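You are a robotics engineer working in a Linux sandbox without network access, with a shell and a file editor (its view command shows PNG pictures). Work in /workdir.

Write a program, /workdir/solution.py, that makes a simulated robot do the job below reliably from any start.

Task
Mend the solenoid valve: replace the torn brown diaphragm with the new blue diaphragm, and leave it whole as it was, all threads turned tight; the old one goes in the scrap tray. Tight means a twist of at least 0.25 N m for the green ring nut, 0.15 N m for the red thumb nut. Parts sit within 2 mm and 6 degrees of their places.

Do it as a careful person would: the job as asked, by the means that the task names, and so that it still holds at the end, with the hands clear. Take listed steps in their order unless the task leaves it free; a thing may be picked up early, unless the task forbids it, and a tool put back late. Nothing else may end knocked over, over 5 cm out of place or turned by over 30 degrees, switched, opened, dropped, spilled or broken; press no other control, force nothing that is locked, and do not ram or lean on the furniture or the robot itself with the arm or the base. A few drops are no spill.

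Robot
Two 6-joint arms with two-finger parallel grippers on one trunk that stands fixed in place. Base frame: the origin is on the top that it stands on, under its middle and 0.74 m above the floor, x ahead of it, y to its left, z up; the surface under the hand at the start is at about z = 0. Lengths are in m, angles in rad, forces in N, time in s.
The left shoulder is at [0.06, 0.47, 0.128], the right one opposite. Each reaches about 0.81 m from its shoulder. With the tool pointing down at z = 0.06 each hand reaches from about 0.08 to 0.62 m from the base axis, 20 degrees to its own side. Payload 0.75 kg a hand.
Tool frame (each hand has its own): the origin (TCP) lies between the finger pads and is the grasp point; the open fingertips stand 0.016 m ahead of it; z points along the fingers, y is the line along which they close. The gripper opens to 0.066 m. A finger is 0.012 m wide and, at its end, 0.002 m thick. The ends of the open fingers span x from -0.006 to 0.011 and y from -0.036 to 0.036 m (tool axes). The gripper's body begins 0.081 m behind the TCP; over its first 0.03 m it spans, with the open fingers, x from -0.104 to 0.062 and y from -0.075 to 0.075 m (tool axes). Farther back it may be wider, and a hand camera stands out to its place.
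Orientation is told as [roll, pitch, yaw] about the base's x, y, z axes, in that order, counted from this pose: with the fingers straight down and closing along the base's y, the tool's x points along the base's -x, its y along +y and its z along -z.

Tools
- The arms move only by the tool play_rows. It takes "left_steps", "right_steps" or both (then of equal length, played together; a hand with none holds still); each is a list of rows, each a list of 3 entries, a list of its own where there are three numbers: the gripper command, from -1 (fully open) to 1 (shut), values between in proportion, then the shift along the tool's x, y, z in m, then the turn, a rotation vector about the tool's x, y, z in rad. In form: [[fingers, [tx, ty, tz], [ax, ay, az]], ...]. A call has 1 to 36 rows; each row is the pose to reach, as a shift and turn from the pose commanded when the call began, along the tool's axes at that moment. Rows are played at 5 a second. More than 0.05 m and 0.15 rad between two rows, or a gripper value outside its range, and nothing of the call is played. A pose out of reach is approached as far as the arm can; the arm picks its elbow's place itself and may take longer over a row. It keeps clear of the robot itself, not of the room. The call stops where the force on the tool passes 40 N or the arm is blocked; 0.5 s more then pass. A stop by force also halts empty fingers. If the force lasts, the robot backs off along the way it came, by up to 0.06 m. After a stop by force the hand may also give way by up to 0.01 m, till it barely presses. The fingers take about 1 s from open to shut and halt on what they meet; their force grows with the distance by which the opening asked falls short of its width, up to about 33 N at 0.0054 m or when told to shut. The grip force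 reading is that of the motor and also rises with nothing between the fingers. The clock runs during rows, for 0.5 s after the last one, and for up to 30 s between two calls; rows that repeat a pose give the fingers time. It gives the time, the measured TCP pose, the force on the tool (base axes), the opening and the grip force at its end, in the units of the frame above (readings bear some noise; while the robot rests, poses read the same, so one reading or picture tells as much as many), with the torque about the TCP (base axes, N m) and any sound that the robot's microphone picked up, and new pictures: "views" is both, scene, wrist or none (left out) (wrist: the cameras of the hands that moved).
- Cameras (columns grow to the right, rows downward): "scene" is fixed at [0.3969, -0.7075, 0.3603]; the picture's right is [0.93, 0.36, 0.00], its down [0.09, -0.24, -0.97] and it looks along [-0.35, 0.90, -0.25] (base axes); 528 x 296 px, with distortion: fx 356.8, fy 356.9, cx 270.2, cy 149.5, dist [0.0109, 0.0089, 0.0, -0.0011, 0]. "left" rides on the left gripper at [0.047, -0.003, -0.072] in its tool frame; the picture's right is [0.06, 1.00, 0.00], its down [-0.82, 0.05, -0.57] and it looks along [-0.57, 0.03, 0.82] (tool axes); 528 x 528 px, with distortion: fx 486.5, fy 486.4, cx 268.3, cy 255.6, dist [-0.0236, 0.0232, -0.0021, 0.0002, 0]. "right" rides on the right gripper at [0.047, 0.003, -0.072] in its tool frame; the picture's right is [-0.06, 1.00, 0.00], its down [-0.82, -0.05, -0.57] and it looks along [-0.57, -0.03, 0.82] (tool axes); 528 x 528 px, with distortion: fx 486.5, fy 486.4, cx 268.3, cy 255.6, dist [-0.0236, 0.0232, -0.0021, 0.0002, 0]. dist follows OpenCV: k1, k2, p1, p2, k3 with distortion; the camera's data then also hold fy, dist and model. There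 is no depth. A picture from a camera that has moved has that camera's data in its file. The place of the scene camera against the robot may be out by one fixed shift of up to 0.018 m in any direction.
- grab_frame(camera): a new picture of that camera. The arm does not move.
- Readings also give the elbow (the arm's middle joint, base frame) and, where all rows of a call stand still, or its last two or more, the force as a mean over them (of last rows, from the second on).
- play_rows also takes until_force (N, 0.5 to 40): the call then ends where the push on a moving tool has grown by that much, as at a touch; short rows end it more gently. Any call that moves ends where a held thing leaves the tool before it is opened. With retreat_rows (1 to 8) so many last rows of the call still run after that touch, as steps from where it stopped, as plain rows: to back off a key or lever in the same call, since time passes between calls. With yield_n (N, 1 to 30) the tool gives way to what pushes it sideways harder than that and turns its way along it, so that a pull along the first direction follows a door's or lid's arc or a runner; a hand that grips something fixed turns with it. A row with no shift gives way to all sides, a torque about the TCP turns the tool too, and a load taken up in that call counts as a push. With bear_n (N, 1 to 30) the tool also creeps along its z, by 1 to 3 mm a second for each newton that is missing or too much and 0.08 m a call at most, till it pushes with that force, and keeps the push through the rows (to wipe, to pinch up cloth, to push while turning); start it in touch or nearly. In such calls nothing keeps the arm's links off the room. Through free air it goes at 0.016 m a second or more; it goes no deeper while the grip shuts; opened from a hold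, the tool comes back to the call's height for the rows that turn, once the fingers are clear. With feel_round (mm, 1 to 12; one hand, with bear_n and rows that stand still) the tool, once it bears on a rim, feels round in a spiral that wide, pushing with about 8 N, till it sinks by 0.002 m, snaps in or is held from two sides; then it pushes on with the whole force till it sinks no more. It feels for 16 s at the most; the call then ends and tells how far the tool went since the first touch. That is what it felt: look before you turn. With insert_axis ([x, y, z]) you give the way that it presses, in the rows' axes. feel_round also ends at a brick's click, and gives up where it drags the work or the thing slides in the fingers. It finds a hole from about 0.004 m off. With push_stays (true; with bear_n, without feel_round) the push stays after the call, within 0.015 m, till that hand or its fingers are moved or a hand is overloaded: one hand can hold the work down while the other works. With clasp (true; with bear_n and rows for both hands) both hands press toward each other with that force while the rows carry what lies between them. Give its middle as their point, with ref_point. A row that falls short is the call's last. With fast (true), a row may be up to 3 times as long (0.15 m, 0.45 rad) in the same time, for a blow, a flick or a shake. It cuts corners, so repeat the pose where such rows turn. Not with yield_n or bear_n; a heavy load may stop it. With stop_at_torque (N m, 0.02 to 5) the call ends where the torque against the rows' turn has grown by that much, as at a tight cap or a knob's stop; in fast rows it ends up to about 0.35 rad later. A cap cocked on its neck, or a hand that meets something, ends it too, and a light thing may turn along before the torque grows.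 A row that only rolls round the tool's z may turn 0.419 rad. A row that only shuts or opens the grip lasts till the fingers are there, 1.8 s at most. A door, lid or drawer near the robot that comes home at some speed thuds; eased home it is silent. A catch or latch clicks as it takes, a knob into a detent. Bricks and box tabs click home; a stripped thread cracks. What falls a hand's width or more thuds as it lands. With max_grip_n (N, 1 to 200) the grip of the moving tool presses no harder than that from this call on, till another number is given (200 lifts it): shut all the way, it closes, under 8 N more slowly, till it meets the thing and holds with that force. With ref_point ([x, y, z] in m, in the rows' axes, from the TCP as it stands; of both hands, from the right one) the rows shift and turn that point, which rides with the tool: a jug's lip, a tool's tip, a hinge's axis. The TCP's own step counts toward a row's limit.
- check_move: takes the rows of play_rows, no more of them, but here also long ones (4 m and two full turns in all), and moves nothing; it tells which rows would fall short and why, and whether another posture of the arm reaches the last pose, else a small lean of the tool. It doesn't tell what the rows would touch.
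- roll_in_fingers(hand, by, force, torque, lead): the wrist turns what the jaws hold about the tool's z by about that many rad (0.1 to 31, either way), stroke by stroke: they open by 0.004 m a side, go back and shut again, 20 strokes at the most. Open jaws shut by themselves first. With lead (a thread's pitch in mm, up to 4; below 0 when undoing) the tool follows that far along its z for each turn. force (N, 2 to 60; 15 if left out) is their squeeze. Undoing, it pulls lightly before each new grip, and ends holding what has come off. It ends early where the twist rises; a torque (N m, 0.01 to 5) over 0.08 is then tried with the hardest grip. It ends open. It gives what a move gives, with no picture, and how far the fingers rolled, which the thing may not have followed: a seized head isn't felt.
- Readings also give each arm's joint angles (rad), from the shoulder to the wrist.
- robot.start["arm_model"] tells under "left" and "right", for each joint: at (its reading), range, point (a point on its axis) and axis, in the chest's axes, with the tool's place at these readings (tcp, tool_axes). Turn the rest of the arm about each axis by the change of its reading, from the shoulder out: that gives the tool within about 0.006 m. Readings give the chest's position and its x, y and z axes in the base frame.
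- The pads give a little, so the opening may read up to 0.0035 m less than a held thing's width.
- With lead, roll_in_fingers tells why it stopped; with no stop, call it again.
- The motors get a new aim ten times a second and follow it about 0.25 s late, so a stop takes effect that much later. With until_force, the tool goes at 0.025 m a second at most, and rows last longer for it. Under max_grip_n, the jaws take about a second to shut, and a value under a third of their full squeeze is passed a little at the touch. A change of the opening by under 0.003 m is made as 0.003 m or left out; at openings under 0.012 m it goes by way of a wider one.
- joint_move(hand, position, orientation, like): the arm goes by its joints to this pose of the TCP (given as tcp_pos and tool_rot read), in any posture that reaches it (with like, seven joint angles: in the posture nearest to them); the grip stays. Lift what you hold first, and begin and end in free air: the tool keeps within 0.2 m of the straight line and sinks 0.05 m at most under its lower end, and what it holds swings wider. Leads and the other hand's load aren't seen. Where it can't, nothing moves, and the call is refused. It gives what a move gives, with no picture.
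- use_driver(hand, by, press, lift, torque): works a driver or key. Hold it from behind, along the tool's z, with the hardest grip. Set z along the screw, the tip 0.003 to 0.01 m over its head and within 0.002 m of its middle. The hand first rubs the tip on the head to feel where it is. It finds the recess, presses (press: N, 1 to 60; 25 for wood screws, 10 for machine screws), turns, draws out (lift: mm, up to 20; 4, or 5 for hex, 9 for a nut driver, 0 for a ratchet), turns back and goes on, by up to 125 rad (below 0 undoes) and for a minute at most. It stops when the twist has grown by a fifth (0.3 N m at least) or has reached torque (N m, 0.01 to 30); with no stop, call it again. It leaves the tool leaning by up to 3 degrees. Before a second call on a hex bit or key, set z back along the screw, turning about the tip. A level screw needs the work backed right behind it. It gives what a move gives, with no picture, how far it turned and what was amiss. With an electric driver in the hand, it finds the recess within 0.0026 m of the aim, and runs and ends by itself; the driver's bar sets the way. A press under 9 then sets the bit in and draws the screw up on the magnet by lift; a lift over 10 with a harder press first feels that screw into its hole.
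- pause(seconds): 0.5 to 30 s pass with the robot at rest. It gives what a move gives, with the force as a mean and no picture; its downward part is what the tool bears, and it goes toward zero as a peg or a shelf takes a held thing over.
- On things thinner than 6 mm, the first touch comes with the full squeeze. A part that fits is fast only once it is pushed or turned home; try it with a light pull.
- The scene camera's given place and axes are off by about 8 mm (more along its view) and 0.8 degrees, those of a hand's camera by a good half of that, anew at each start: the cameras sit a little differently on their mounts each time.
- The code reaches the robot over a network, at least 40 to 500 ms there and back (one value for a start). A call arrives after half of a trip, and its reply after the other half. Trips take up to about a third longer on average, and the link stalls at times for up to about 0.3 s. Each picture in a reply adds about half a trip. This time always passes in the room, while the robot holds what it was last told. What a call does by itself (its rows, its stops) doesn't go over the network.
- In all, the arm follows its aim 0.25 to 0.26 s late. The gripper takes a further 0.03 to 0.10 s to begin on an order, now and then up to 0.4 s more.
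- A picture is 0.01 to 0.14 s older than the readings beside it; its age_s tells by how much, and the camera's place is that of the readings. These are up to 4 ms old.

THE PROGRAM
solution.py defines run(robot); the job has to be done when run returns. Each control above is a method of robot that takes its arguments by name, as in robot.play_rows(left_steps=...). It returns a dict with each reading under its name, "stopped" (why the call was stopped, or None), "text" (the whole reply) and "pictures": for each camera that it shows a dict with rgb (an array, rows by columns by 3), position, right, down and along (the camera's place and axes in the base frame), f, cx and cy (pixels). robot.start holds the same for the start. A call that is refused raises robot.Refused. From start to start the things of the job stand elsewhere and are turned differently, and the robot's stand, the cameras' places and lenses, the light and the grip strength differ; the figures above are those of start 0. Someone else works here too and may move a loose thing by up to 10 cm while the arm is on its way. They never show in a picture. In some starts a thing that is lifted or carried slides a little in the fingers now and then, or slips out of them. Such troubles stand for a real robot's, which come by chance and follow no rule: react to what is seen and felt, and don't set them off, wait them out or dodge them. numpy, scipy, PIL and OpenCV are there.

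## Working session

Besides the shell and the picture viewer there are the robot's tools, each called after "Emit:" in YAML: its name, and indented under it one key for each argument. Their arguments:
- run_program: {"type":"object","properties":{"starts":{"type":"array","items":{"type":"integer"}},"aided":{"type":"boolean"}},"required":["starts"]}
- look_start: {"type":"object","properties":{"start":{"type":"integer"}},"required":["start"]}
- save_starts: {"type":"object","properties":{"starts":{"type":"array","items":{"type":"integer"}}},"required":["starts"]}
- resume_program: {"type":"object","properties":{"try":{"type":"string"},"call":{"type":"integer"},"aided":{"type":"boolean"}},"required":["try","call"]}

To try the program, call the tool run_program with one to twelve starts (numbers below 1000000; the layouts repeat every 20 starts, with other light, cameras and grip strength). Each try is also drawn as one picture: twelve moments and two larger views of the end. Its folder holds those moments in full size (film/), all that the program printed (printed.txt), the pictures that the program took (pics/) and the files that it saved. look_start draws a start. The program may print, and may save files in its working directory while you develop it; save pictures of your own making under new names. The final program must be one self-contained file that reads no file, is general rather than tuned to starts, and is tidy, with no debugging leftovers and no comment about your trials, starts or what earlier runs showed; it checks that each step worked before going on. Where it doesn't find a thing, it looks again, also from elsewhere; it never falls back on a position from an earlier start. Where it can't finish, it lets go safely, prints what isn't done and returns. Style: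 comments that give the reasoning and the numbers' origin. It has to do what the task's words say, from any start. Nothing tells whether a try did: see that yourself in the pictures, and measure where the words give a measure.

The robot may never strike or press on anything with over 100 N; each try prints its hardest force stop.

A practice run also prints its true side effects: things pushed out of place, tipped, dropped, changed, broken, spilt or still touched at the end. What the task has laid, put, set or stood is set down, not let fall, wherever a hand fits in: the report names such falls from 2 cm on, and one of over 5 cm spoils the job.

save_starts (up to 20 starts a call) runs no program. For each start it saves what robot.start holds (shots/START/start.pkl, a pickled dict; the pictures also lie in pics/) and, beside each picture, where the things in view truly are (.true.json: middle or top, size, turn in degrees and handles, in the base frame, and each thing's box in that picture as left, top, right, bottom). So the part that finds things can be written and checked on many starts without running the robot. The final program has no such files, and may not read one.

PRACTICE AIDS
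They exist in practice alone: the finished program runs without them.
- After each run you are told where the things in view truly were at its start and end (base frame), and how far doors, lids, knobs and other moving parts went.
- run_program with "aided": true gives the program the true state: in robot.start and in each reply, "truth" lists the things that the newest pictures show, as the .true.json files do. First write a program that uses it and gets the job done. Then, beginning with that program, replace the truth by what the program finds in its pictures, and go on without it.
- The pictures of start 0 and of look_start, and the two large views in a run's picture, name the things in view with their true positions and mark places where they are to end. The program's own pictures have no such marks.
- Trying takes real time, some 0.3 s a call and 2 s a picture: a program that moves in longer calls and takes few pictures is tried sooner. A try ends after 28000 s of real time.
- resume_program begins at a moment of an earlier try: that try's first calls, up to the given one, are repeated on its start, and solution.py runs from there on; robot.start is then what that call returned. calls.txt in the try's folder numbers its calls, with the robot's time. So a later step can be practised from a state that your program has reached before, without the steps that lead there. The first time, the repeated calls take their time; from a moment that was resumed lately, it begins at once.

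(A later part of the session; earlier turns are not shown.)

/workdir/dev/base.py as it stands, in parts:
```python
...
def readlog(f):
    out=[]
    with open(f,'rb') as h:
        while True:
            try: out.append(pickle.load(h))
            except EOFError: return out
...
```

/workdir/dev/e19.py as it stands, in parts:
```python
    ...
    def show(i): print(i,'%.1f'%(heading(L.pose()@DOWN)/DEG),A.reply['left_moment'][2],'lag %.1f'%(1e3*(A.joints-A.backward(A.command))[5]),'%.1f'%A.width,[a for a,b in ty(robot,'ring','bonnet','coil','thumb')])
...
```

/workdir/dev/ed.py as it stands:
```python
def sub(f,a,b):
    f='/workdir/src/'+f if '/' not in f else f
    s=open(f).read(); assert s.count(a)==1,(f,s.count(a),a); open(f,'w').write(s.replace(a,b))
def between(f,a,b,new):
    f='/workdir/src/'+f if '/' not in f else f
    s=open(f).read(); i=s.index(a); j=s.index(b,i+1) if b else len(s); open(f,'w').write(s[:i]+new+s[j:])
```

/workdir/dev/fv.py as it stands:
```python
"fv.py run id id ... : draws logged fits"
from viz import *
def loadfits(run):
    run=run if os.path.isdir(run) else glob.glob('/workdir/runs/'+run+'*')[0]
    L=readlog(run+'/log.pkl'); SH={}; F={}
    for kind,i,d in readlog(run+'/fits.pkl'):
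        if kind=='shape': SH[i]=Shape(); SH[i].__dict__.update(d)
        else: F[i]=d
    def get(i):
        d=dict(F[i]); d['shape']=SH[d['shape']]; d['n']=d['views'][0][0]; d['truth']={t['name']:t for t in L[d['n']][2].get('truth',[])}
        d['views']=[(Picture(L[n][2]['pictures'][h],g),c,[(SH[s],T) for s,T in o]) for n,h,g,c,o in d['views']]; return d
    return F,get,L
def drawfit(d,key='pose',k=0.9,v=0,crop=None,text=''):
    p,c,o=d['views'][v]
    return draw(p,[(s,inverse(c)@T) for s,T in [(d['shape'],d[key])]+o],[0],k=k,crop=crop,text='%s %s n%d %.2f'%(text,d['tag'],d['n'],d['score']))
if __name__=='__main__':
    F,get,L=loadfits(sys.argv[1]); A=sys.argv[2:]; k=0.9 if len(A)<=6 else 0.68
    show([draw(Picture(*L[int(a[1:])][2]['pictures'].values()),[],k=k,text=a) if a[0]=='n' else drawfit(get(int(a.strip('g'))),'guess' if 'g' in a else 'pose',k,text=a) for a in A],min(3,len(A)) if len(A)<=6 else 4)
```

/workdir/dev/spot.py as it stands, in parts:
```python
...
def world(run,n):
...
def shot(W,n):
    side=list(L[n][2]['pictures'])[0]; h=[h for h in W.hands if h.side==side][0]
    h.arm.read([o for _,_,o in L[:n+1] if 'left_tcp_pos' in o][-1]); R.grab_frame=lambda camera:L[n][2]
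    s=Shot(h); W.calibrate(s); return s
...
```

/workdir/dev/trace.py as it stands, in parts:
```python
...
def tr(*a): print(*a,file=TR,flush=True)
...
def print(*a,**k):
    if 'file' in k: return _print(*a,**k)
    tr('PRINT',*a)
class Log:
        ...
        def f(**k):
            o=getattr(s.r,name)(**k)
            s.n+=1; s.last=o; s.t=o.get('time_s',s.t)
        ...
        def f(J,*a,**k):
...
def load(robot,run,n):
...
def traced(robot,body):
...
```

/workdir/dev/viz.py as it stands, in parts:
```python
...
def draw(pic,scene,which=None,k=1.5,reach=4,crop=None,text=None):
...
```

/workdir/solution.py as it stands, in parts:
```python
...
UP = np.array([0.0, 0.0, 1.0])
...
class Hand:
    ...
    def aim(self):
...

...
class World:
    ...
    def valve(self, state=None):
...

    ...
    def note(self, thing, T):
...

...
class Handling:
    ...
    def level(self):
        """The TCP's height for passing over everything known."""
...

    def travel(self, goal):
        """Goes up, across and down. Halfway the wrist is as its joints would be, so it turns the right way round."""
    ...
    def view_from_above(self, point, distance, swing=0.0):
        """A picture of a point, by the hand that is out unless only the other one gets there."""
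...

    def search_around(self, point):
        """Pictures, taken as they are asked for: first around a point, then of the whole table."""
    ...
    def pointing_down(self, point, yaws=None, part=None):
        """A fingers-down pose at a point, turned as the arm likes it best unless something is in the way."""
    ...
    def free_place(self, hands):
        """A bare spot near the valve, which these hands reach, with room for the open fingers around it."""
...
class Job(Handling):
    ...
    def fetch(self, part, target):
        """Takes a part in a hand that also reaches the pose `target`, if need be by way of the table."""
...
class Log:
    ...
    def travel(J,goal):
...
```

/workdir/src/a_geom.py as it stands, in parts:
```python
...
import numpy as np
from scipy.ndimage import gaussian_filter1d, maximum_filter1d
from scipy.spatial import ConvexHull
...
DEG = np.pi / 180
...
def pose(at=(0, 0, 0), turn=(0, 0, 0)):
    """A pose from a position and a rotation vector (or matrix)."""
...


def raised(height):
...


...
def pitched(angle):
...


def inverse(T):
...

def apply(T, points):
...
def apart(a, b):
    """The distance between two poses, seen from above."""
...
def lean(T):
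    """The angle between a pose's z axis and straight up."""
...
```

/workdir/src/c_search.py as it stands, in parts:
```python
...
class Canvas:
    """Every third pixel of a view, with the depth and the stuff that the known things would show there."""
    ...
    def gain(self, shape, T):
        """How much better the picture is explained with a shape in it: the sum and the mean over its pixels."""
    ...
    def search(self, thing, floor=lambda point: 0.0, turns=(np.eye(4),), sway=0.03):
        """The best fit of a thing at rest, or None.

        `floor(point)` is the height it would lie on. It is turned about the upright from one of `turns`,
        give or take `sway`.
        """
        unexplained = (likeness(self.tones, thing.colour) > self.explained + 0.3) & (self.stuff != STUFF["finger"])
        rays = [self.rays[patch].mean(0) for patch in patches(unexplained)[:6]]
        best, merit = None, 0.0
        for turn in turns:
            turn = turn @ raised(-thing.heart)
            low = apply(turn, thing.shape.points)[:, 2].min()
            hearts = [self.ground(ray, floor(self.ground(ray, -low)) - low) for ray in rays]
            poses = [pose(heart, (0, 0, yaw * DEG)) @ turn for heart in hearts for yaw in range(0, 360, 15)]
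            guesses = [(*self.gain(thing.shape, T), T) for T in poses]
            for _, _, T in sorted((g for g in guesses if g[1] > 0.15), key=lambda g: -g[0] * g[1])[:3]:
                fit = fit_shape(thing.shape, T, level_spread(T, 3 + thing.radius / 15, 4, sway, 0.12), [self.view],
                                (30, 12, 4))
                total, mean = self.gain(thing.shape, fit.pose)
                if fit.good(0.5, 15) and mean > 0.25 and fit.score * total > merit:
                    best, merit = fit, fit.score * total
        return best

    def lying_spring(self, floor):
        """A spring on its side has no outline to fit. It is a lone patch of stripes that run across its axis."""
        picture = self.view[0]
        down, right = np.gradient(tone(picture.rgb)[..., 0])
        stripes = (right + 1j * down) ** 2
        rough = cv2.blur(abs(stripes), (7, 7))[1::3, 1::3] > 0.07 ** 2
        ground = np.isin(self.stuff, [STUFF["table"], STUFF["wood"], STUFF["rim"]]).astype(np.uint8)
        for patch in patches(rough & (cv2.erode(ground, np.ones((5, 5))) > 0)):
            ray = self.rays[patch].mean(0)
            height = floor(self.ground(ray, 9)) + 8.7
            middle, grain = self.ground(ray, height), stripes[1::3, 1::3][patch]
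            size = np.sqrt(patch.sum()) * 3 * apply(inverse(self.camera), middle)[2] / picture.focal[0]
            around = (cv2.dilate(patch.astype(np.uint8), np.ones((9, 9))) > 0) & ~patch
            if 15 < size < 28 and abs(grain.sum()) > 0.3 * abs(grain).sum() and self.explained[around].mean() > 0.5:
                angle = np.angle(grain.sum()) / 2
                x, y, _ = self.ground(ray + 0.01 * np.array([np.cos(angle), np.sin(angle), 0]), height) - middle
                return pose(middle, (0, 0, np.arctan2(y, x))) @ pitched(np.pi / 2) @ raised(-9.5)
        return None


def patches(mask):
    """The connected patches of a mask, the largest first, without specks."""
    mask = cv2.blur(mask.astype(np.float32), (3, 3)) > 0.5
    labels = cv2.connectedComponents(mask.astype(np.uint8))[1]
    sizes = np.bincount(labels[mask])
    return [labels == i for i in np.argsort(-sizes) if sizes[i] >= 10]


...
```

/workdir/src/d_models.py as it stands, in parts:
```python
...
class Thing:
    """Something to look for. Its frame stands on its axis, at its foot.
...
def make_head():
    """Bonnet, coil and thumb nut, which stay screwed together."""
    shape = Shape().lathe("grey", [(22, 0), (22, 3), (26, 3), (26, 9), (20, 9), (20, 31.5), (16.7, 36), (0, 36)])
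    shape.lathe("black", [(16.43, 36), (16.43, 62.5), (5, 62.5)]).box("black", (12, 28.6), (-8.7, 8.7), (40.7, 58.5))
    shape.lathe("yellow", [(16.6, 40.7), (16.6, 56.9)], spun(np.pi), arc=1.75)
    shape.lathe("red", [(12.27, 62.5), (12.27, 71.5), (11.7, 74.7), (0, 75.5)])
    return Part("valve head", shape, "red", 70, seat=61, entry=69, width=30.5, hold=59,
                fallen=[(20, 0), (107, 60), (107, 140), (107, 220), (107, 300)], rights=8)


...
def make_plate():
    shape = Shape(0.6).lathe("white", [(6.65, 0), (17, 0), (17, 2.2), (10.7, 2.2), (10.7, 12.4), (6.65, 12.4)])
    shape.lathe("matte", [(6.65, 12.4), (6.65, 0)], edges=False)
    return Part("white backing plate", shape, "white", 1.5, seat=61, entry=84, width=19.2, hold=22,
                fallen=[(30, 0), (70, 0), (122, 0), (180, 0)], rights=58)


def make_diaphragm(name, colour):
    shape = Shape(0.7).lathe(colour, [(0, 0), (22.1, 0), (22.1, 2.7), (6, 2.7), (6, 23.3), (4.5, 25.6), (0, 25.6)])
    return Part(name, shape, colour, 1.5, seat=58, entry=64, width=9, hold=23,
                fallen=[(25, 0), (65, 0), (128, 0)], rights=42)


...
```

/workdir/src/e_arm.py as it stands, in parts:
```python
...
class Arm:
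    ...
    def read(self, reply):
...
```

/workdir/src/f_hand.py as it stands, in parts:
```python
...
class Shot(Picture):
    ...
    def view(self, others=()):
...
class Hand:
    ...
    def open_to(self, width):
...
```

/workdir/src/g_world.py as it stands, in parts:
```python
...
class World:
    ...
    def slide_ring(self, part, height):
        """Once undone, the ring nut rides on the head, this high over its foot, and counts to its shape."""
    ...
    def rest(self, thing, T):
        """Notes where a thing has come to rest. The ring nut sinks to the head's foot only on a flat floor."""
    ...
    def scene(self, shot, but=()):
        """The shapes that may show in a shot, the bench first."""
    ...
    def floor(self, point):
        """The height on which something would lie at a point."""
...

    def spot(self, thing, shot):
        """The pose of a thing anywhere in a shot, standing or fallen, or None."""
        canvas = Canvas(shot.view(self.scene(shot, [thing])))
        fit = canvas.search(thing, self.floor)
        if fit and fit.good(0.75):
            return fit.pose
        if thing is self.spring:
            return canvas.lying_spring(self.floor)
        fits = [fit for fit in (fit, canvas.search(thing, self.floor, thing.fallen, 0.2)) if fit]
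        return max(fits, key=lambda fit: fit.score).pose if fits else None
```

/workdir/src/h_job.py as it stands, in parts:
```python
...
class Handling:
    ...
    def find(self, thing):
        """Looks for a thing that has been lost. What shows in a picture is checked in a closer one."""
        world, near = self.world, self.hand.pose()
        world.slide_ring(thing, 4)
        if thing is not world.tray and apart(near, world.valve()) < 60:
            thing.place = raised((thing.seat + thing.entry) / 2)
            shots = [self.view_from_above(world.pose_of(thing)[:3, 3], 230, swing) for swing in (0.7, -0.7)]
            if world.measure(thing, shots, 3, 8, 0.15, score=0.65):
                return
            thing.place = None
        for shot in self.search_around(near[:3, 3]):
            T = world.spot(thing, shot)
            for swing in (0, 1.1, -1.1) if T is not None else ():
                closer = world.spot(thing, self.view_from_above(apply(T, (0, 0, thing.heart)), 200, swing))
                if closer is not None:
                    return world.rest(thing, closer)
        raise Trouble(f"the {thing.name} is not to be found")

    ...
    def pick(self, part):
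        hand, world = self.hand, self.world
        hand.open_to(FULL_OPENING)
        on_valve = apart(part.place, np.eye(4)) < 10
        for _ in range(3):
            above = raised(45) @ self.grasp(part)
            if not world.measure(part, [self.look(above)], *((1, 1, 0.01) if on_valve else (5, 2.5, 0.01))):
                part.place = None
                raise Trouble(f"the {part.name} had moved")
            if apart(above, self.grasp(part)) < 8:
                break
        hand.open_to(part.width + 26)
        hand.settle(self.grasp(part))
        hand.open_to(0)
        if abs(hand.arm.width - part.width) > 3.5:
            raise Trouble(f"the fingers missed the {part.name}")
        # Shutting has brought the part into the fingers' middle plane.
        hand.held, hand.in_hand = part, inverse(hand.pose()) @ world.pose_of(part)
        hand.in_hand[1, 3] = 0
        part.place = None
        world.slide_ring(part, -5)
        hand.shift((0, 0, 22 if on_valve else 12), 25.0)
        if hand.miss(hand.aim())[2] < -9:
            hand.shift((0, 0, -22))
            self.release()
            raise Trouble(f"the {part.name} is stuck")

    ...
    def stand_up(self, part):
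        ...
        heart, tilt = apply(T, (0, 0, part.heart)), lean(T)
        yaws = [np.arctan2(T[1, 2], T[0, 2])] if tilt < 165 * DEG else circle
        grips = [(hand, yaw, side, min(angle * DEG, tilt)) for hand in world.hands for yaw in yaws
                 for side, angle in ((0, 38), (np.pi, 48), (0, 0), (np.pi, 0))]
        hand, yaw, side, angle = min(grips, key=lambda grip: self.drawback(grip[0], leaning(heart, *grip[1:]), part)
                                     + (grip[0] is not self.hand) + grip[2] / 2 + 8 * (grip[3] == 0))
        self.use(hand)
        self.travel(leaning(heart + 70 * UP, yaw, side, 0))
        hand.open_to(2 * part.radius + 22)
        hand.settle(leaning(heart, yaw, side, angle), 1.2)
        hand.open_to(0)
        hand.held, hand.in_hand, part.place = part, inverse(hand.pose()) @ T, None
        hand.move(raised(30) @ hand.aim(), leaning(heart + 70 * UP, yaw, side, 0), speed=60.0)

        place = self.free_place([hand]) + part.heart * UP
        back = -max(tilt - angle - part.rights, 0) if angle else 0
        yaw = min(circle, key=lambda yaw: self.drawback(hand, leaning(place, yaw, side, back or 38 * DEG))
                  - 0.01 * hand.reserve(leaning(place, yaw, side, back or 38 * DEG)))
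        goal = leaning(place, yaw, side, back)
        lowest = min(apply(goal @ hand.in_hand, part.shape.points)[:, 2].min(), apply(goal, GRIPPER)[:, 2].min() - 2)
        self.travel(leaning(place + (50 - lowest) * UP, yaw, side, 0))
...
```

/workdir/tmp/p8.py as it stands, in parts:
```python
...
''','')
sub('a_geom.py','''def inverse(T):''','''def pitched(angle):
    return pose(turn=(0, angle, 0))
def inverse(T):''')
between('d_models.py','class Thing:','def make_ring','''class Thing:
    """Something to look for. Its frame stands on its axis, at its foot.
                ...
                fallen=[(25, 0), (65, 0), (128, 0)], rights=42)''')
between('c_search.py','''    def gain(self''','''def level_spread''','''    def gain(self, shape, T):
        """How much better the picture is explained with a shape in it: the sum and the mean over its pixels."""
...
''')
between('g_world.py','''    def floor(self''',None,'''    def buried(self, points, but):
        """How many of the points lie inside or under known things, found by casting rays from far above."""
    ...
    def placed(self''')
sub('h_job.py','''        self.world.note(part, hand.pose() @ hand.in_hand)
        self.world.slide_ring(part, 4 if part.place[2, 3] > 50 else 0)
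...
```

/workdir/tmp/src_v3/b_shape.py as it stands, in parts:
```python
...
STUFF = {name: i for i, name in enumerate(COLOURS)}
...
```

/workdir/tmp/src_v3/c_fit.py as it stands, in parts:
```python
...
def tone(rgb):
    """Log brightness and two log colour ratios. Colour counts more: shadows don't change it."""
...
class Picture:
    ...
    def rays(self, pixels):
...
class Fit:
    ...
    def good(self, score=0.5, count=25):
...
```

```bash
cd /workdir/dev; python3 - <<'E'
from ed import *
between('c_search.py','    def lying_spring','def patches','''    def lying_spring(self, floor):
        """A spring on its side has no outline to fit. It is a lone, compact patch of stripes across its axis."""
        picture = self.view[0]
        down, right = np.gradient(tone(picture.rgb)[..., 0])
        stripes = (right + 1j * down) ** 2
        rough = cv2.blur(abs(stripes), (7, 7))[1::3, 1::3] > 0.07 ** 2
        ground = np.isin(self.stuff, [STUFF["table"], STUFF["wood"], STUFF["rim"]])
        for patch in patches(binary_opening(rough & binary_erosion(ground, np.ones((3, 3))), np.ones((5, 5)))):
            ray, grain = self.rays[patch].mean(0), stripes[1::3, 1::3][patch]
            height = floor(self.ground(ray, 9)) + 8.7
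            middle = self.ground(ray, height)
            # An even patch is 3.5 standard deviations wide; the spring measures 17.5 by 19 mm.
            sides = 3.5 * np.sqrt(np.linalg.eigvalsh(np.cov(self.rays[patch].T[:2])))
            sides *= apply(inverse(self.camera), middle)[2]
            around = binary_dilation(patch, np.ones((9, 9))) & ~patch
            if (12 < sides[0] and sides[1] < 30 and abs(grain).mean() > 0.11 ** 2
                    and abs(grain.mean()) > 0.3 * abs(grain).mean() and self.explained[around].mean() > 0.5):
                angle = np.angle(grain.mean()) / 2
                x, y, _ = self.ground(ray + 0.01 * np.array([np.cos(angle), np.sin(angle), 0]), height) - middle
                return pose(middle, (0, 0, np.arctan2(y, x))) @ pitched(np.pi / 2) @ raised(-9.5)
        return None


''')
sub('a_geom.py','from scipy.ndimage import gaussian_filter1d, maximum_filter1d','from scipy.ndimage import binary_dilation, binary_erosion, binary_opening, gaussian_filter1d, maximum_filter1d')
sub('h_job.py','''                if closer is not None:
''','''                if closer is not None and apart(closer, T) < 25:
''')
sub('h_job.py','''        hand.open_to(2 * part.radius + 22)
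''','''        part.place = None
        hand.open_to(2 * part.radius + 22)
''')
sub('h_job.py','''        hand.held, hand.in_hand, part.place = part, inverse(hand.pose()) @ T, None
''','''        hand.held, hand.in_hand = part, inverse(hand.pose()) @ T
''')
E
python3 spot.py 038_start117 spring 355 363 365;  python3 spot.py 041 spring 19 21 23
cat > fp.py <<'E'
"false positives of spot in survey pictures"
from spot import *
import spot
for run in sorted(glob.glob('/workdir/runs/'+sys.argv[1]+'*'))[int(sys.argv[2])::2]:
    spot.L=L=readlog(run+'/log.pkl'); n0=min(int(f.split('st_s')[-1][:-4]) for f in glob.glob(run+'/st_s*.pkl'))
    W=world(run,n0); t=time.time()
    for n in [n for n in range(1,n0+1) if L[n][0]=='grab_frame'][::-1]:
        s=shot(W,n)
        for th in (W.spring,W.plate,W.old,W.head):
            x=Thing.__new__(type(th)); x.__dict__.update(th.__dict__); keep=W.spring
            if th is W.spring: W.spring=x
            T=W.spot(x,s); W.spring=keep
            if T is not None: print(os.path.basename(run),n,th.name,apply(T,(0,0,th.heart)).round(),round(lean(T)/DEG),flush=True)
    print(os.path.basename(run),'%.0fs'%(time.time()-t),flush=True)
E
timeout 560 python3 fp.py 039 0 > ../tmp/fp0 & timeout 560 python3 fp.py 039 1 > ../tmp/fp1; wait; cat ../tmp/fp0 ../tmp/fp1
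```

```text
355 0.3s (array([-12., 294.,   9.]), 90, -25) [(array([-15., 295.,   8.]), 90, -116.0)]
363 0.4s (array([-12., 293.,   9.]), 90, -33) [(array([-15., 295.,   8.]), 90, -116.0)]
365 0.5s (array([-12., 292.,   9.]), 90, -27) [(array([-15., 295.,   8.]), 90, -116.0)]
19 0.3s None [(array([-85., 385.,  10.]), 0, -102.0)]
21 0.6s None [(array([-85., 385.,  10.]), 0, -102.0)]
23 0.3s None [(array([-85., 385.,  10.]), 0, -102.0)]
039_start120 23 torn brown diaphragm [135. -36.  32.] 72
039_start120 21 white backing plate [506. 329.   9.] 31
039_start120 21 torn brown diaphragm [130.  -9.  30.] 49
039_start120 19 torn brown diaphragm [142.  -5.  21.] 1
039_start120 12 white backing plate [506. 181.   8.] 39
039_start120 10 white backing plate [ 499. -362.   17.] 132
039_start120 10 torn brown diaphragm [133.  10.  26.] 48
039_start120 8 torn brown diaphragm [142.   7.  22.] 1
039_start120 22s
039_start122 21 torn brown diaphragm [178.  32.  33.] 63
039_start122 19 white backing plate [463.  57.   5.] 50
039_start122 17 white backing plate [ 727. -432.    7.] 20
039_start122 12 torn brown diaphragm [221.  75.  34.] 71
039_start122 10 white backing plate [-20.  41.  20.] 75
039_start122 10 torn brown diaphragm [ 415. -213.   20.] 77
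039_start122 8 torn brown diaphragm [448. -67.  31.] 102
039_start122 39s
039_start124 23 torn brown diaphragm [303. 142.  19.] 0
039_start124 17 white backing plate [500. -83.   7.] 42
039_start124 14 torn brown diaphragm [318. 176.  32.] 87
039_start124 10 torn brown diaphragm [268. 122.  32.] 95
039_start124 8 torn brown diaphragm [276. 133.  23.] 38
039_start124 6 torn brown diaphragm [311. 166.  34.] 75
039_start124 43s
039_start126 19 white backing plate [449. 122.   9.] 29
039_start126 19 torn brown diaphragm [ 85. -23.  27.] 44
039_start126 12 white backing plate [451. 218.   8.] 47
039_start126 12 torn brown diaphragm [112.  29.  29.] 48
039_start126 10 torn brown diaphragm [78. 20. 35.] 84
039_start126 8 torn brown diaphragm [86. 35. 22.] 18
039_start126 23s
039_start128 21 white backing plate [-58. 359.   8.] 41
039_start128 21 torn brown diaphragm [278.  32.  32.] 77
039_start128 10 torn brown diaphragm [284.  88.  30.] 147
039_start128 8 white backing plate [-56. 266.  18.] 111
039_start128 6 white backing plate [582. 151.   8.] 21
039_start128 38s
039_start137 23 torn brown diaphragm [275.  72.  32.] 82
039_start137 21 torn brown diaphragm [232.  78.  31.] 74
039_start137 19 spring [206. -41.   9.] 90
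039_start137 19 white backing plate [ -93. -265.   17.] 64
039_start137 19 torn brown diaphragm [434.  54.  21.] 66
039_start137 14 torn brown diaphragm [269. 112.  30.] 41
039_start137 10 white backing plate [-103. -326.    8.] 50
039_start137 10 torn brown diaphragm [232. 103.  33.] 49
039_start137 8 torn brown diaphragm [239. 115.  24.] 34
039_start137 41s
039_start121 23 torn brown diaphragm [260. -23.  31.] 60
039_start121 21 torn brown diaphragm [231. -42.  30.] 143
039_start121 19 torn brown diaphragm [432. -21.  10.] 37
039_start121 12 torn brown diaphragm [266.  22.  32.] 77
039_start121 10 torn brown diaphragm [224.  17.  34.] 55
039_start121 8 white backing plate [-110.  259.    5.] 59
039_start121 39s
039_start123 23 torn brown diaphragm [218.   5.  31.] 85
039_start123 21 torn brown diaphragm [181.  30.  33.] 63
039_start123 17 white backing plate [ 724. -446.    6.] 29
039_start123 8 white backing plate [376. -13.   3.] 58
039_start123 8 torn brown diaphragm [388. -18.  18.] 76
039_start123 37s
039_start125 19 spring [255.  13.   9.] 90
039_start125 17 white backing plate [ 273. -541.   15.] 65
039_start125 12 torn brown diaphragm [437. 188.  19.] 132
039_start125 10 white backing plate [ 399. -151.    7.] 43
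039_start125 10 torn brown diaphragm [283. 150.  26.] 29
039_start125 8 torn brown diaphragm [458. -53.  21.] 79
039_start125 6 torn brown diaphragm [312. 176.  33.] 74
039_start125 41s
039_start127 25 white backing plate [343. -96.  10.] 43
039_start127 23 torn brown diaphragm [220. -82.  31.] 90
039_start127 21 torn brown diaphragm [392.  75.  19.] 32
039_start127 19 torn brown diaphragm [180. -65.  37.] 58
039_start127 14 spring [563. 413.   9.] 90
039_start127 14 white backing plate [571. 405.  15.] 64
039_start127 12 valve head [ 508. -262.    6.] 114
039_start127 10 white backing plate [367.  58.  10.] 41
039_start127 8 spring [154.  90.   9.] 90
039_start127 8 torn brown diaphragm [175. -23.  30.] 73
039_start127 6 torn brown diaphragm [402.  85.  21.] 71
039_start127 40s
039_start130 23 torn brown diaphragm [320.  28.  31.] 107
039_start130 21 torn brown diaphragm [276.  28.  33.] 75
039_start130 19 spring [252. -93.   9.] 90
039_start130 17 white backing plate [487. -14.  10.] 40
039_start130 14 torn brown diaphragm [323.  65.  32.] 44
039_start130 14 valve head [ 689. -197.   17.] 104
039_start130 12 white backing plate [ 343. -172.   17.] 123
039_start130 12 valve head [ 752. -134.   19.] 101
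039_start130 10 torn brown diaphragm [279.  69.  34.] 52
039_start130 42s
039_start138 23 torn brown diaphragm [323.  37.  30.] 37
039_start138 21 white backing plate [-45. -56.  15.] 64
039_start138 21 torn brown diaphragm [288.  33.  32.] 146
039_start138 10 torn brown diaphragm [281.  72.  31.] 72
039_start138 8 white backing plate [ -61. -212.   18.] 58
039_start138 37s
```

```bash
cd /workdir; cat > dev/dropall.py <<'E'
def run(robot):
    def body(r):
        J=load(r,RUN,STATE); W=J.world; rnd=np.random.default_rng(SEED)
        for part,word in ((W.old,'torn'),(W.new,'new'),(W.plate,'plate'),(W.spring,'spring'),(W.head,'thumb')):
            J.fetch(part,W.valve()); h=J.hand; p=J.free_place([h]); p[2]=J.level() if part is not W.spring else 70
            J.travel(pose(p,h.aim()[:3,:3])@pitched(rnd.choice([-1,1])*rnd.uniform(15,35)*DEG)); h.open_to(h.arm.width+14); h.held=None; h.open_to(66)
            J.travel(J.pointing_down(p+50*UP))
            at=None
            for s in J.search_around(p):
                t=[t for t in LOG.last['truth'] if word in t['name'] and t.get('centre') is not None and 'goal' not in t['name']]
                if t: at=1e3*np.array(t[0]['centre']); break
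            if at is None: continue
            ns=[J.view_from_above(at,d,sw).n for d,sw in ((320,0),(200,0),(200,1.1),(200,-1.1))]
            tr('DATA',word,ns,at,t[0].get('tilt'),'from',p)
            W.note(part,pose(np.r_[at[:2],0]))
    traced(robot,body)
E
cat > mka <<'E'
#!/bin/bash
# mka script run state [seed]
cd /workdir; ./mk $2 $3 0; cat src/*.py dev/trace.py dev/$1.py > solution.py; echo "RUN='$(ls -d /workdir/runs/$2*|head -1)'; STATE=$3; SEED=${4:-0}" >> solution.py
E
chmod +x mka; ./mka dropall 039_start123 196; grep "== scrap" runs/039*/trace.txt
```

```text
try=runs/039_start123 call=196
runs/039_start120/trace.txt:172 == scrap t 249.0 right cpu 22
runs/039_start121/trace.txt:185 == scrap t 265.0 left cpu 32
runs/039_start122/trace.txt:176 == scrap t 309.6 left cpu 33
runs/039_start123/trace.txt:196 == scrap t 344.1 left cpu 34
runs/039_start124/trace.txt:205 == scrap t 278.6 left cpu 31
runs/039_start125/trace.txt:182 == scrap t 284.1 left cpu 34
runs/039_start126/trace.txt:197 == scrap t 268.5 right cpu 21
runs/039_start127/trace.txt:192 == scrap t 294.7 right cpu 33
runs/039_start128/trace.txt:175 == scrap t 271.8 left cpu 30
runs/039_start130/trace.txt:177 == scrap t 283.9 left cpu 29
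runs/039_start130/trace.txt:203 == scrap t 329.6 right cpu 30
runs/039_start137/trace.txt:176 == scrap t 278.8 left cpu 32
runs/039_start138/trace.txt:183 == scrap t 259.4 left cpu 30
```

Emit:
resume_program:
  try: "runs/039_start123"
  call: 196
  aided: true

```text
start 123: the program ran to its end; ended at 591 s after 125 calls; force stops 0; side effects: none; picture: runs/042_start123/film.png
truly, at the start (base frame, m): new blue diaphragm middle [0.185, 0.276, 0.013], turned -102.0 degrees; grey valve bonnet middle [0.2, 0.05, 0.097], turned -90.0 degrees; solenoid coil middle [0.2, 0.041, 0.11], turned -90.0 degrees; green ring nut middle [0.2, 0.05, 0.065], turned -90.0 degrees; red thumb nut middle [0.2, 0.05, 0.13], turned -90.0 degrees; scrap tray top [0.198, -0.231, 0.004], turned -113.0 degrees; leaflet middle [0.457, 0.063, 0.133], turned -80.0 degrees; scrap tray middle [0.198, -0.231, 0.018], turned -113.0 degrees; silicone grease tub middle [0.605, -0.39, 0.03], turned -75.0 degrees
truly, at the end (base frame, m): new blue diaphragm middle [0.161, 0.245, 0.011], turned -148.0 degrees; white backing plate middle [0.238, 0.298, 0.007], turned 25.0 degrees; valve spring middle [0.049, 0.18, 0.009], turned -158.0 degrees; grey valve bonnet middle [0.09, 0.166, 0.036], turned -86.0 degrees; solenoid coil middle [0.091, 0.156, 0.049], turned -86.0 degrees; green ring nut middle [0.09, 0.167, 0.009], turned 63.0 degrees; red thumb nut middle [0.09, 0.166, 0.069], turned -86.0 degrees; torn brown diaphragm middle [0.211, 0.223, 0.012], turned -163.0 degrees; scrap tray top [0.198, -0.231, 0.004], turned -113.0 degrees; scrap tray middle [0.198, -0.231, 0.018], turned -113.0 degrees; leaflet middle [0.457, 0.063, 0.133], turned -80.0 degrees
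```

```bash
cd /workdir; grep "DATA\|PRINT\|STOP\|Err\|Trouble" runs/042*/trace.txt | cut -c1-190 | head -70
```

```text
DATA torn [23, 25, 27, 29] [211. 223.  12.] 128 from [225.   230.   113.47]
DATA new [47, 49, 51, 53] [161. 245.  11.] 127 from [145.   255.   113.51]
DATA plate [71, 73, 75, 77] [238. 298.   7.] 0 from [225.   305.   114.41]
DATA spring [95, 97, 99, 101] [ 53. 178.   8.] 90 from [ 80. 225.  70.]
DATA thumb [119, 121, 123, 125] [ 90. 166.  69.] 0 from [ 90.   125.   145.44]
```

```bash
cd /workdir; sed -i 's/uniform(15,35)/uniform(25,45)/' dev/dropall.py; ./mka dropall 039_start127 192 1
```

```text
try=runs/039_start127 call=192
```

Emit:
resume_program:
  try: "runs/039_start127"
  call: 192
  aided: true

```text
start 127: the program ran to its end; ended at 576 s after 167 calls; force stops 0; side effects: tv torn was dropped, not set down; picture: runs/043_start127/film.png
truly, at the start (base frame, m): new blue diaphragm middle [0.246, 0.247, 0.013], turned -46.0 degrees; grey valve bonnet middle [0.2, -0.05, 0.097], turned -90.0 degrees; solenoid coil middle [0.2, -0.059, 0.11], turned -90.0 degrees; green ring nut middle [0.2, -0.05, 0.065], turned -90.0 degrees; red thumb nut middle [0.2, -0.05, 0.13], turned -90.0 degrees; scrap tray top [0.274, -0.266, 0.004], turned -128.0 degrees; leaflet middle [0.475, 0.085, 0.133], turned -107.0 degrees; scrap tray middle [0.274, -0.266, 0.018], turned -128.0 degrees; silicone grease tub middle [0.605, -0.49, 0.03], turned -75.0 degrees
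truly, at the end (base frame, m): new blue diaphragm middle [0.078, 0.147, 0.011], turned 164.0 degrees; white backing plate middle [0.406, -0.343, 0.007], turned 60.0 degrees; valve spring middle [0.094, -0.164, 0.01], turned -96.0 degrees; grey valve bonnet middle [0.142, -0.238, 0.024], turned -169.0 degrees; solenoid coil middle [0.137, -0.252, 0.017], turned -169.0 degrees; green ring nut middle [0.141, -0.232, 0.027], turned 86.0 degrees; red thumb nut middle [0.151, -0.268, 0.014], turned -169.0 degrees; torn brown diaphragm middle [0.463, -0.253, 0.011], turned 110.0 degrees; scrap tray top [0.274, -0.266, 0.004], turned -128.0 degrees; scrap tray middle [0.274, -0.266, 0.018], turned -128.0 degrees; valve box middle [0.615, 0.45, 0.065], turned -96.0 degrees
```

```bash
cd /workdir; ./mka dropall 039_start130 177 2
```

```text
try=runs/039_start130 call=177
```

Emit:
resume_program:
  try: "runs/039_start130"
  call: 177
  aided: true

```text
start 130: the program ran to its end; ended at 333 s after 27 calls; force stops 0; side effects: tv torn was dropped, not set down; picture: runs/044_start130/film.png
truly, at the start (base frame, m): new blue diaphragm middle [0.131, 0.183, 0.013], turned 63.0 degrees; grey valve bonnet middle [0.3, 0.05, 0.097], turned -90.0 degrees; solenoid coil middle [0.3, 0.041, 0.11], turned -90.0 degrees; green ring nut middle [0.3, 0.05, 0.065], turned -90.0 degrees; red thumb nut middle [0.3, 0.05, 0.13], turned -90.0 degrees; scrap tray top [0.392, -0.192, 0.004], turned -121.0 degrees; scrap tray middle [0.392, -0.192, 0.018], turned -121.0 degrees; leaflet middle [0.615, 0.165, 0.133], turned -102.0 degrees
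truly, at the end (base frame, m): new blue diaphragm middle [0.183, 0.22, 0.013], turned 61.0 degrees; valve spring middle [0.193, 0.138, 0.01], turned -89.0 degrees; grey valve bonnet middle [0.19, 0.051, 0.036], turned -90.0 degrees; solenoid coil middle [0.19, 0.042, 0.049], turned -90.0 degrees; green ring nut middle [0.19, 0.052, 0.009], turned 62.0 degrees; red thumb nut middle [0.19, 0.051, 0.069], turned -90.0 degrees; torn brown diaphragm middle [0.298, 0.255, 0.012], turned -154.0 degrees; scrap tray top [0.392, -0.192, 0.004], turned -121.0 degrees; scrap tray middle [0.392, -0.192, 0.018], turned -121.0 degrees
FAILED 27 Trouble('the new blue diaphragm had moved')
```

```bash
cd /workdir; grep "DATA\|PRINT\|STOP\|Err\|Trouble" runs/04[34]*/trace.txt | cut -c1-190 | head -70
```

```text
runs/043_start127/trace.txt:DATA torn [18, 20, 22, 24] [ 462. -262.   12.] 128 from [ 410.   -325.    112.77]
runs/043_start127/trace.txt:DATA new [44, 46, 48, 50] [ 78. 147.  11.] 127 from [ 95.   120.   113.48]
runs/043_start127/trace.txt:DATA plate [69, 71, 73, 75] [ 406. -343.    7.] 180 from [ 410.   -330.    112.11]
runs/043_start127/trace.txt:DATA thumb [161, 163, 165, 167] [ 151. -268.   14.] 108 from [ 105.   -235.    145.94]
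runs/044_start130/trace.txt:DATA torn [18, 20, 22, 24] [298. 255.  12.] 128 from [300.   250.   114.45]
runs/044_start130/trace.txt:    raise Trouble(f"the {part.name} had moved")
runs/044_start130/trace.txt:<run_path>.Trouble: the new blue diaphragm had moved
```

```bash
cd /workdir/dev; grep -v "  cal" ../runs/043*/trace.txt | cut -c1-150 | sed -n 10,30p; cat > tp.py <<'E'
"true positives of spot"
from spot import *
import spot,viz,re
ims=[]; last=[]
se=Canvas.search
def s2(c,thing,*a,**k):
    f=se(c,thing,*a,**k)
    last.append('-' if f is None else 'sc %.2f/%d g %.2f z%.0f t%.0f'%(f.score,f.count,c.gain(thing.shape,f.pose)[1],apply(f.pose,thing.shape.points)[:,2].min(),lean(f.pose)/DEG)); return f
Canvas.search=s2
for r in sys.argv[1:]:
    run=glob.glob('/workdir/runs/'+r+'*')[0]; spot.L=L=readlog(run+'/log.pkl')
    src=[d for d in sorted(glob.glob('/workdir/runs/039_'+run.split('_')[-1]))][0]; n0=int(re.search(r'(\d+) == scrap',open(src+'/trace.txt').read())[1])
    W=world(src,n0)
    for l in open(run+'/trace.txt'):
        if not l.startswith('DATA'): continue
        th={'torn':W.old,'new':W.new,'plate':W.plate,'spring':W.spring,'thumb':W.head}[l.split()[1]]; th.place=None; W.slide_ring(th,4); print(l.strip())
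        for n in eval(re.search(r'\[.*?\]',l)[0]):
            s=shot(W,n); last.clear(); T=W.spot(th,s); p,c,o=s.view(W.scene(s,[th]))
            print('  ',n,None if T is None else (apply(T,(0,0,th.heart)).round(),round(lean(T)/DEG),round(np.arctan2(T[1,2],T[0,2])/DEG)),last)
            ims.append(draw(p,[(sh,inverse(c)@P) for sh,P in [(th.shape,T)]+o] if T is not None else [],[0] if T is not None else [],k=0.8,crop=(154,154,220,220),text=str(n)))
            if T is not None: keep=T
        W.rest(th,keep)
show(ims,8)
E
python3 tp.py 042 043 044
```

```text
51 == pick white backing plate t 385.3 right cpu 4
54  measure white backing plate True #9 0.97/206 423.4 -241.3 -1.2 yaw -90 lean 0.3 TRUE 424 -243 foot 0 yaw -91 tilt 0
59  settle [-0.2 -0.1 -0.2]
TEXT 63 ['heard: thud']
DATA plate [69, 71, 73, 75] [ 406. -343.    7.] 180 from [ 410.   -330.    112.11]
75 == pick spring t 425.4 right cpu 6
78  measure spring True #13 0.90/119 106.9 -120.6 -1.3 yaw -90 lean 1.6 TRUE 106 -121 foot 0 yaw -91 tilt 0
88  settle [ 0.9 -0.4  0.3]
142 == pick valve head t 532.8 right cpu 10
145  measure valve head True #34 0.80/256 108.3 -230.1 -0.9 yaw -90 lean 0.5 
151  settle [0.2 0.6 0.1]
DATA thumb [161, 163, 165, 167] [ 151. -268.   14.] 108 from [ 105.   -235.    145.94]
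END 167 575.8 cpu 12
DATA torn [23, 25, 27, 29] [211. 223.  12.] 128 from [225.   230.   113.47]
   23 (array([387.,  12.,  27.]), 76, 55) ['-', 'sc 0.60/42 g 0.53 z5 t76']
   25 (array([204., 216.,  18.]), 128, 65) ['-', 'sc 0.72/119 g 0.51 z-0 t128']
   27 (array([204., 216.,  17.]), 128, 65) ['-', 'sc 0.95/108 g 0.61 z-1 t128']
   29 (array([204., 216.,  18.]), 128, 65) ['-', 'sc 0.78/116 g 0.49 z-1 t128']
DATA new [47, 49, 51, 53] [161. 245.  11.] 127 from [145.   255.   113.51]
   47 (array([164., 239.,  17.]), 127, 145) ['-', 'sc 1.00/67 g 0.85 z-2 t127']
   49 (array([164., 239.,  17.]), 127, 145) ['-', 'sc 1.00/121 g 0.88 z-1 t127']
   51 (array([165., 239.,  17.]), 127, 145) ['-', 'sc 1.00/113 g 0.85 z-1 t127']
   53 (array([163., 239.,  17.]), 127, 144) ['-', 'sc 1.00/112 g 0.85 z-2 t127']
DATA plate [71, 73, 75, 77] [238. 298.   7.] 0 from [225.   305.   114.41]
   71 (array([233., 298.,  -1.]), 1, -101) ['sc 0.92/93 g 0.73 z-3 t1']
   73 (array([233., 298.,  -0.]), 0, -96) ['sc 0.92/143 g 0.76 z-2 t0']
   75 (array([234., 299.,  -0.]), 0, -70) ['sc 0.95/138 g 0.79 z-2 t0']
   77 (array([230., 299.,  -2.]), 0, -149) ['sc 0.89/133 g 0.73 z-3 t0']
DATA spring [95, 97, 99, 101] [ 53. 178.   8.] 90 from [ 80. 225.  70.]
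   95 (array([ 49., 177.,   9.]), 90, -61) ['-']
   97 (array([ 49., 177.,   9.]), 90, -68) ['-']
   99 (array([ 50., 177.,   9.]), 90, 112) ['-']
   101 (array([ 49., 178.,   9.]), 90, -66) ['-']
DATA thumb [119, 121, 123, 125] [ 90. 166.  69.] 0 from [ 90.   125.   145.44]
   119 (array([ 86., 166.,  69.]), 2, -83) ['sc 0.85/197 g 0.55 z-1 t2']
   121 (array([ 87., 166.,  68.]), 2, -80) ['sc 0.80/318 g 0.60 z-3 t2']
   123 (array([ 87., 166.,  68.]), 1, -46) ['sc 0.81/312 g 0.67 z-3 t1']
   125 (array([ 86., 166.,  69.]), 2, -133) ['sc 0.74/316 g 0.49 z-2 t2', 'sc 0.63/264 g 0.47 z-4 t2']
DATA torn [18, 20, 22, 24] [ 462. -262.   12.] 128 from [ 410.   -325.    112.77]
   18 (array([ 453., -275.,   21.]), 126, 47) ['-', 'sc 0.89/62 g 0.50 z2 t126']
   20 (array([ 452., -273.,   18.]), 127, 48) ['-', 'sc 0.95/125 g 0.53 z-1 t127']
   22 (array([ 451., -272.,   16.]), 127, 50) ['-', 'sc 0.72/114 g 0.53 z-2 t127']
   24 (array([ 452., -273.,   18.]), 127, 50) ['sc 0.61/119 g 0.55 z-8 t4', 'sc 1.00/115 g 0.53 z-1 t127']
DATA new [44, 46, 48, 50] [ 78. 147.  11.] 127 from [ 95.   120.   113.48]
   44 (array([ 68., 147.,  16.]), 127, -32) ['-', 'sc 1.00/63 g 0.89 z-3 t127']
   46 (array([ 67., 147.,  15.]), 127, -33) ['-', 'sc 0.99/103 g 0.91 z-3 t127']
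   48 (array([ 68., 146.,  14.]), 128, -34) ['-', 'sc 1.00/109 g 0.93 z-4 t128']
   50 (array([ 67., 148.,  16.]), 127, -34) ['-', 'sc 0.99/118 g 0.84 z-3 t127']
DATA plate [69, 71, 73, 75] [ 406. -343.    7.] 180 from [ 410.   -330.    112.11]
   69 (array([ 402., -346.,   11.]), 178, -116) ['sc 0.68/94 g 0.65 z6 t1', 'sc 0.96/78 g 0.71 z0 t178']
   71 (array([ 402., -344.,   10.]), 179, -49) ['sc 0.67/149 g 0.69 z7 t1', 'sc 0.93/123 g 0.74 z-1 t179']
   73 (array([ 401., -344.,    9.]), 179, -6) ['sc 0.67/147 g 0.64 z7 t0', 'sc 0.87/125 g 0.68 z-2 t179']
   75 (array([ 402., -345.,   10.]), 179, -143) ['sc 0.65/152 g 0.75 z8 t0', 'sc 0.96/131 g 0.81 z-1 t179']
DATA thumb [161, 163, 165, 167] [ 151. -268.   14.] 108 from [ 105.   -235.    145.94]
   161 None ['-', '-']
   163 None ['-', '-']
   165 None ['-', '-']
   167 None ['-', '-']
DATA torn [18, 20, 22, 24] [298. 255.  12.] 128 from [300.   250.   114.45]
   18 (array([501.,  26.,  20.]), 59, -25) ['-', 'sc 1.00/18 g 0.71 z1 t59']
   20 (array([305., 246.,  18.]), 128, 132) ['-', 'sc 0.81/116 g 0.51 z-0 t128']
   22 None ['-', '-']
   24 (array([303., 246.,  16.]), 127, 132) ['-', 'sc 0.97/106 g 0.62 z-2 t127']
```

View /workdir/tmp/a.png

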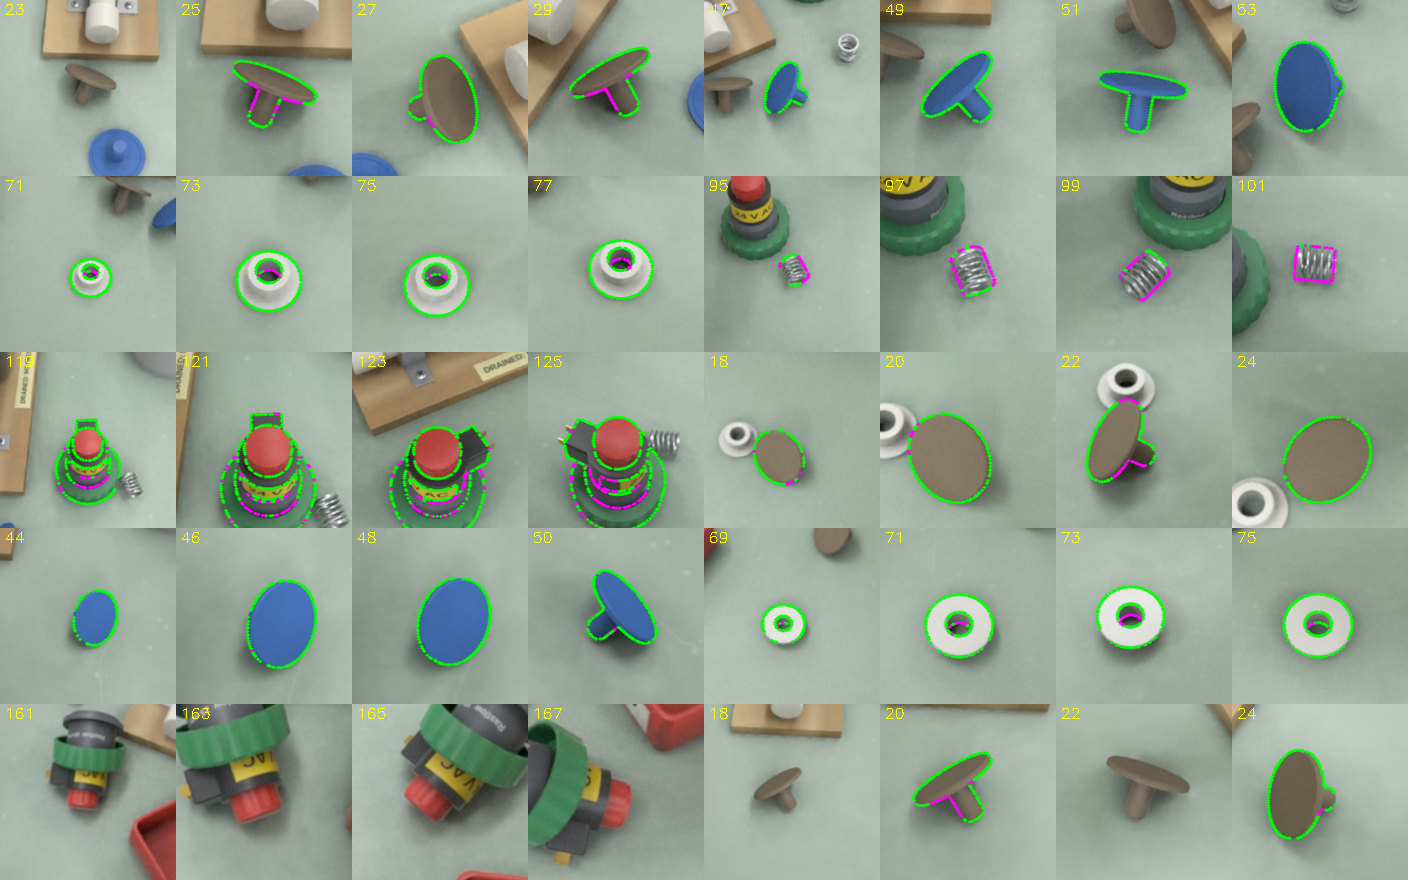

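```bash
cd /workdir/dev; python3 - <<'E'
from ed import *
sub('c_search.py','if g[1] > 0.15)','if g[1] > 0.05)')
sub('c_search.py','if fit.good(0.5, 15) and mean > 0.25 and','if fit.good(0.6, 30) and mean > 0.3 and')
sub('d_models.py','fallen=[(20, 0), (107, 60), (107, 140), (107, 220), (107, 300)]','fallen=[(107, roll) for roll in range(60, 301, 60)]')
sub('d_models.py','fallen=[(30, 0), (70, 0), (122, 0), (180, 0)]','fallen=[(122, 0), (180, 0)]')
sub('d_models.py','fallen=[(25, 0), (65, 0), (128, 0)]','fallen=[(128, 0)]')
between('g_world.py','    def spot',None,'''    def spot(self, thing, shot):
        """The pose of a thing anywhere in a shot, standing, leaning or fallen, or None."""
        canvas = Canvas(shot.view(self.scene(shot, [thing])))
        self.slide_ring(thing, 0)
        fits = [canvas.search(thing, self.floor)]
        if fits[0] and fits[0].good(0.78):
            return fits[0].pose
        if thing is self.spring:
            return canvas.lying_spring(self.floor)
        fits.append(canvas.search(thing, self.floor, [pitched(18 * DEG)], 0.08))
        # On a fallen head the ring nut may have slid as far as the plug.
        for height in (23, 13, 4) if thing is self.head else (0,):
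            self.slide_ring(thing, height)
            fits.append(canvas.search(thing, self.floor, thing.fallen, 0.08))
        return max((fit for fit in fits if fit), key=lambda fit: fit.score).pose if any(fits) else None


''')
E
python3 tp.py 042 043 044 | grep -A4 "thumb\|torn"; python3 spot.py 038_start108 head 426 428; python3 fv.py 043 n95 n97 n99
```

```text
DATA torn [23, 25, 27, 29] [211. 223.  12.] 128 from [225.   230.   113.47]
   23 None ['-', '-', '-']
   25 (array([204., 216.,  18.]), 128, 65) ['-', '-', 'sc 0.72/123 g 0.51 z-0 t128']
   27 (array([204., 216.,  17.]), 128, 65) ['-', '-', 'sc 0.95/108 g 0.60 z-1 t128']
   29 (array([203., 216.,  18.]), 128, 65) ['-', '-', 'sc 0.78/114 g 0.50 z-1 t128']
--
DATA thumb [119, 121, 123, 125] [ 90. 166.  69.] 0 from [ 90.   125.   145.44]
   119 (array([ 86., 166.,  70.]), 1, -77) ['sc 0.87/202 g 0.55 z-1 t1']
   121 (array([ 87., 166.,  69.]), 1, -69) ['sc 0.86/314 g 0.60 z-1 t1']
   123 (array([ 87., 166.,  69.]), 1, -74) ['sc 0.90/312 g 0.67 z-2 t1']
   125 (array([ 86., 166.,  70.]), 1, -95) ['sc 0.76/314 g 0.49 z-1 t1', 'sc 0.68/263 g 0.46 z-1 t1', '-', '-', '-']
DATA torn [18, 20, 22, 24] [ 462. -262.   12.] 128 from [ 410.   -325.    112.77]
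   18 (array([ 453., -275.,   20.]), 126, 49) ['-', 'sc 0.82/74 g 0.51 z-0 t26', 'sc 0.89/65 g 0.50 z2 t126']
   20 (array([ 452., -273.,   18.]), 127, 48) ['-', 'sc 0.87/121 g 0.50 z4 t32', 'sc 0.95/124 g 0.53 z-1 t127']
   22 (array([ 451., -272.,   16.]), 127, 50) ['-', '-', 'sc 0.71/110 g 0.53 z-2 t127']
   24 (array([ 452., -273.,   18.]), 127, 50) ['sc 0.61/119 g 0.55 z-8 t4', 'sc 0.96/120 g 0.53 z7 t24', 'sc 1.00/113 g 0.53 z-1 t127']
--
DATA thumb [161, 163, 165, 167] [ 151. -268.   14.] 108 from [ 105.   -235.    145.94]
   161 (array([ 149., -271.,   11.]), 109, -73) ['-', '-', 'sc 0.66/176 g 0.52 z-7 t109', '-', '-']
   163 None ['-', '-', '-', '-', '-']
   165 None ['-', '-', '-', '-', '-']
   167 None ['-', '-', '-', '-', '-']
DATA torn [18, 20, 22, 24] [298. 255.  12.] 128 from [300.   250.   114.45]
   18 None ['-', '-', '-']
   20 (array([305., 246.,  18.]), 128, 132) ['-', '-', 'sc 0.81/118 g 0.51 z-0 t128']
   22 (array([305., 247.,  18.]), 128, 132) ['-', '-', 'sc 0.74/115 g 0.48 z-0 t128']
   24 (array([303., 246.,  16.]), 127, 132) ['-', '-', 'sc 0.98/106 g 0.62 z-2 t127']
426 7.4s (array([136., 137.,  11.]), 107, 127) [(array([155., 109.,  23.]), 107, 177.0)]
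428 10.1s (array([136., 137.,  13.]), 107, 128) [(array([155., 109.,  23.]), 107, 177.0)]Traceback (most recent call last):
  File "/workdir/dev/fv.py", line 18, in <module>
    show([draw(Picture(*L[int(a[1:])][2]['pictures'].values()),[],k=k,text=a) if a[0]=='n' else drawfit(get(int(a.strip('g'))),'guess' if 'g' in a else 'pose',k,text=a) for a in A],min(3,len(A)) if len(A)<=6 else 4)
               ~~~~~~~^^^^^^^^^^^^^^^^^^^^^^^^^^^^^^^^^^^^^^^^
TypeError: Picture.__init__() missing 1 required positional argument: 'data'
```

```bash
cd /workdir/dev; timeout 560 python3 fp.py 039 0 > ../tmp/fp0 & timeout 560 python3 fp.py 039 1 > ../tmp/fp1; wait; cat ../tmp/fp0 ../tmp/fp1 | grep -v 's$'
```

```text
039_start122 10 torn brown diaphragm [ 426. -225.    8.] 20
039_start124 10 torn brown diaphragm [276. 108.  30.] 141
039_start137 19 spring [206. -41.   9.] 90
039_start137 10 torn brown diaphragm [241.  98.  24.] 24
039_start125 19 spring [255.  13.   9.] 90
039_start127 14 spring [563. 413.   9.] 90
039_start127 8 spring [154.  90.   9.] 90
039_start130 19 spring [252. -93.   9.] 90
```

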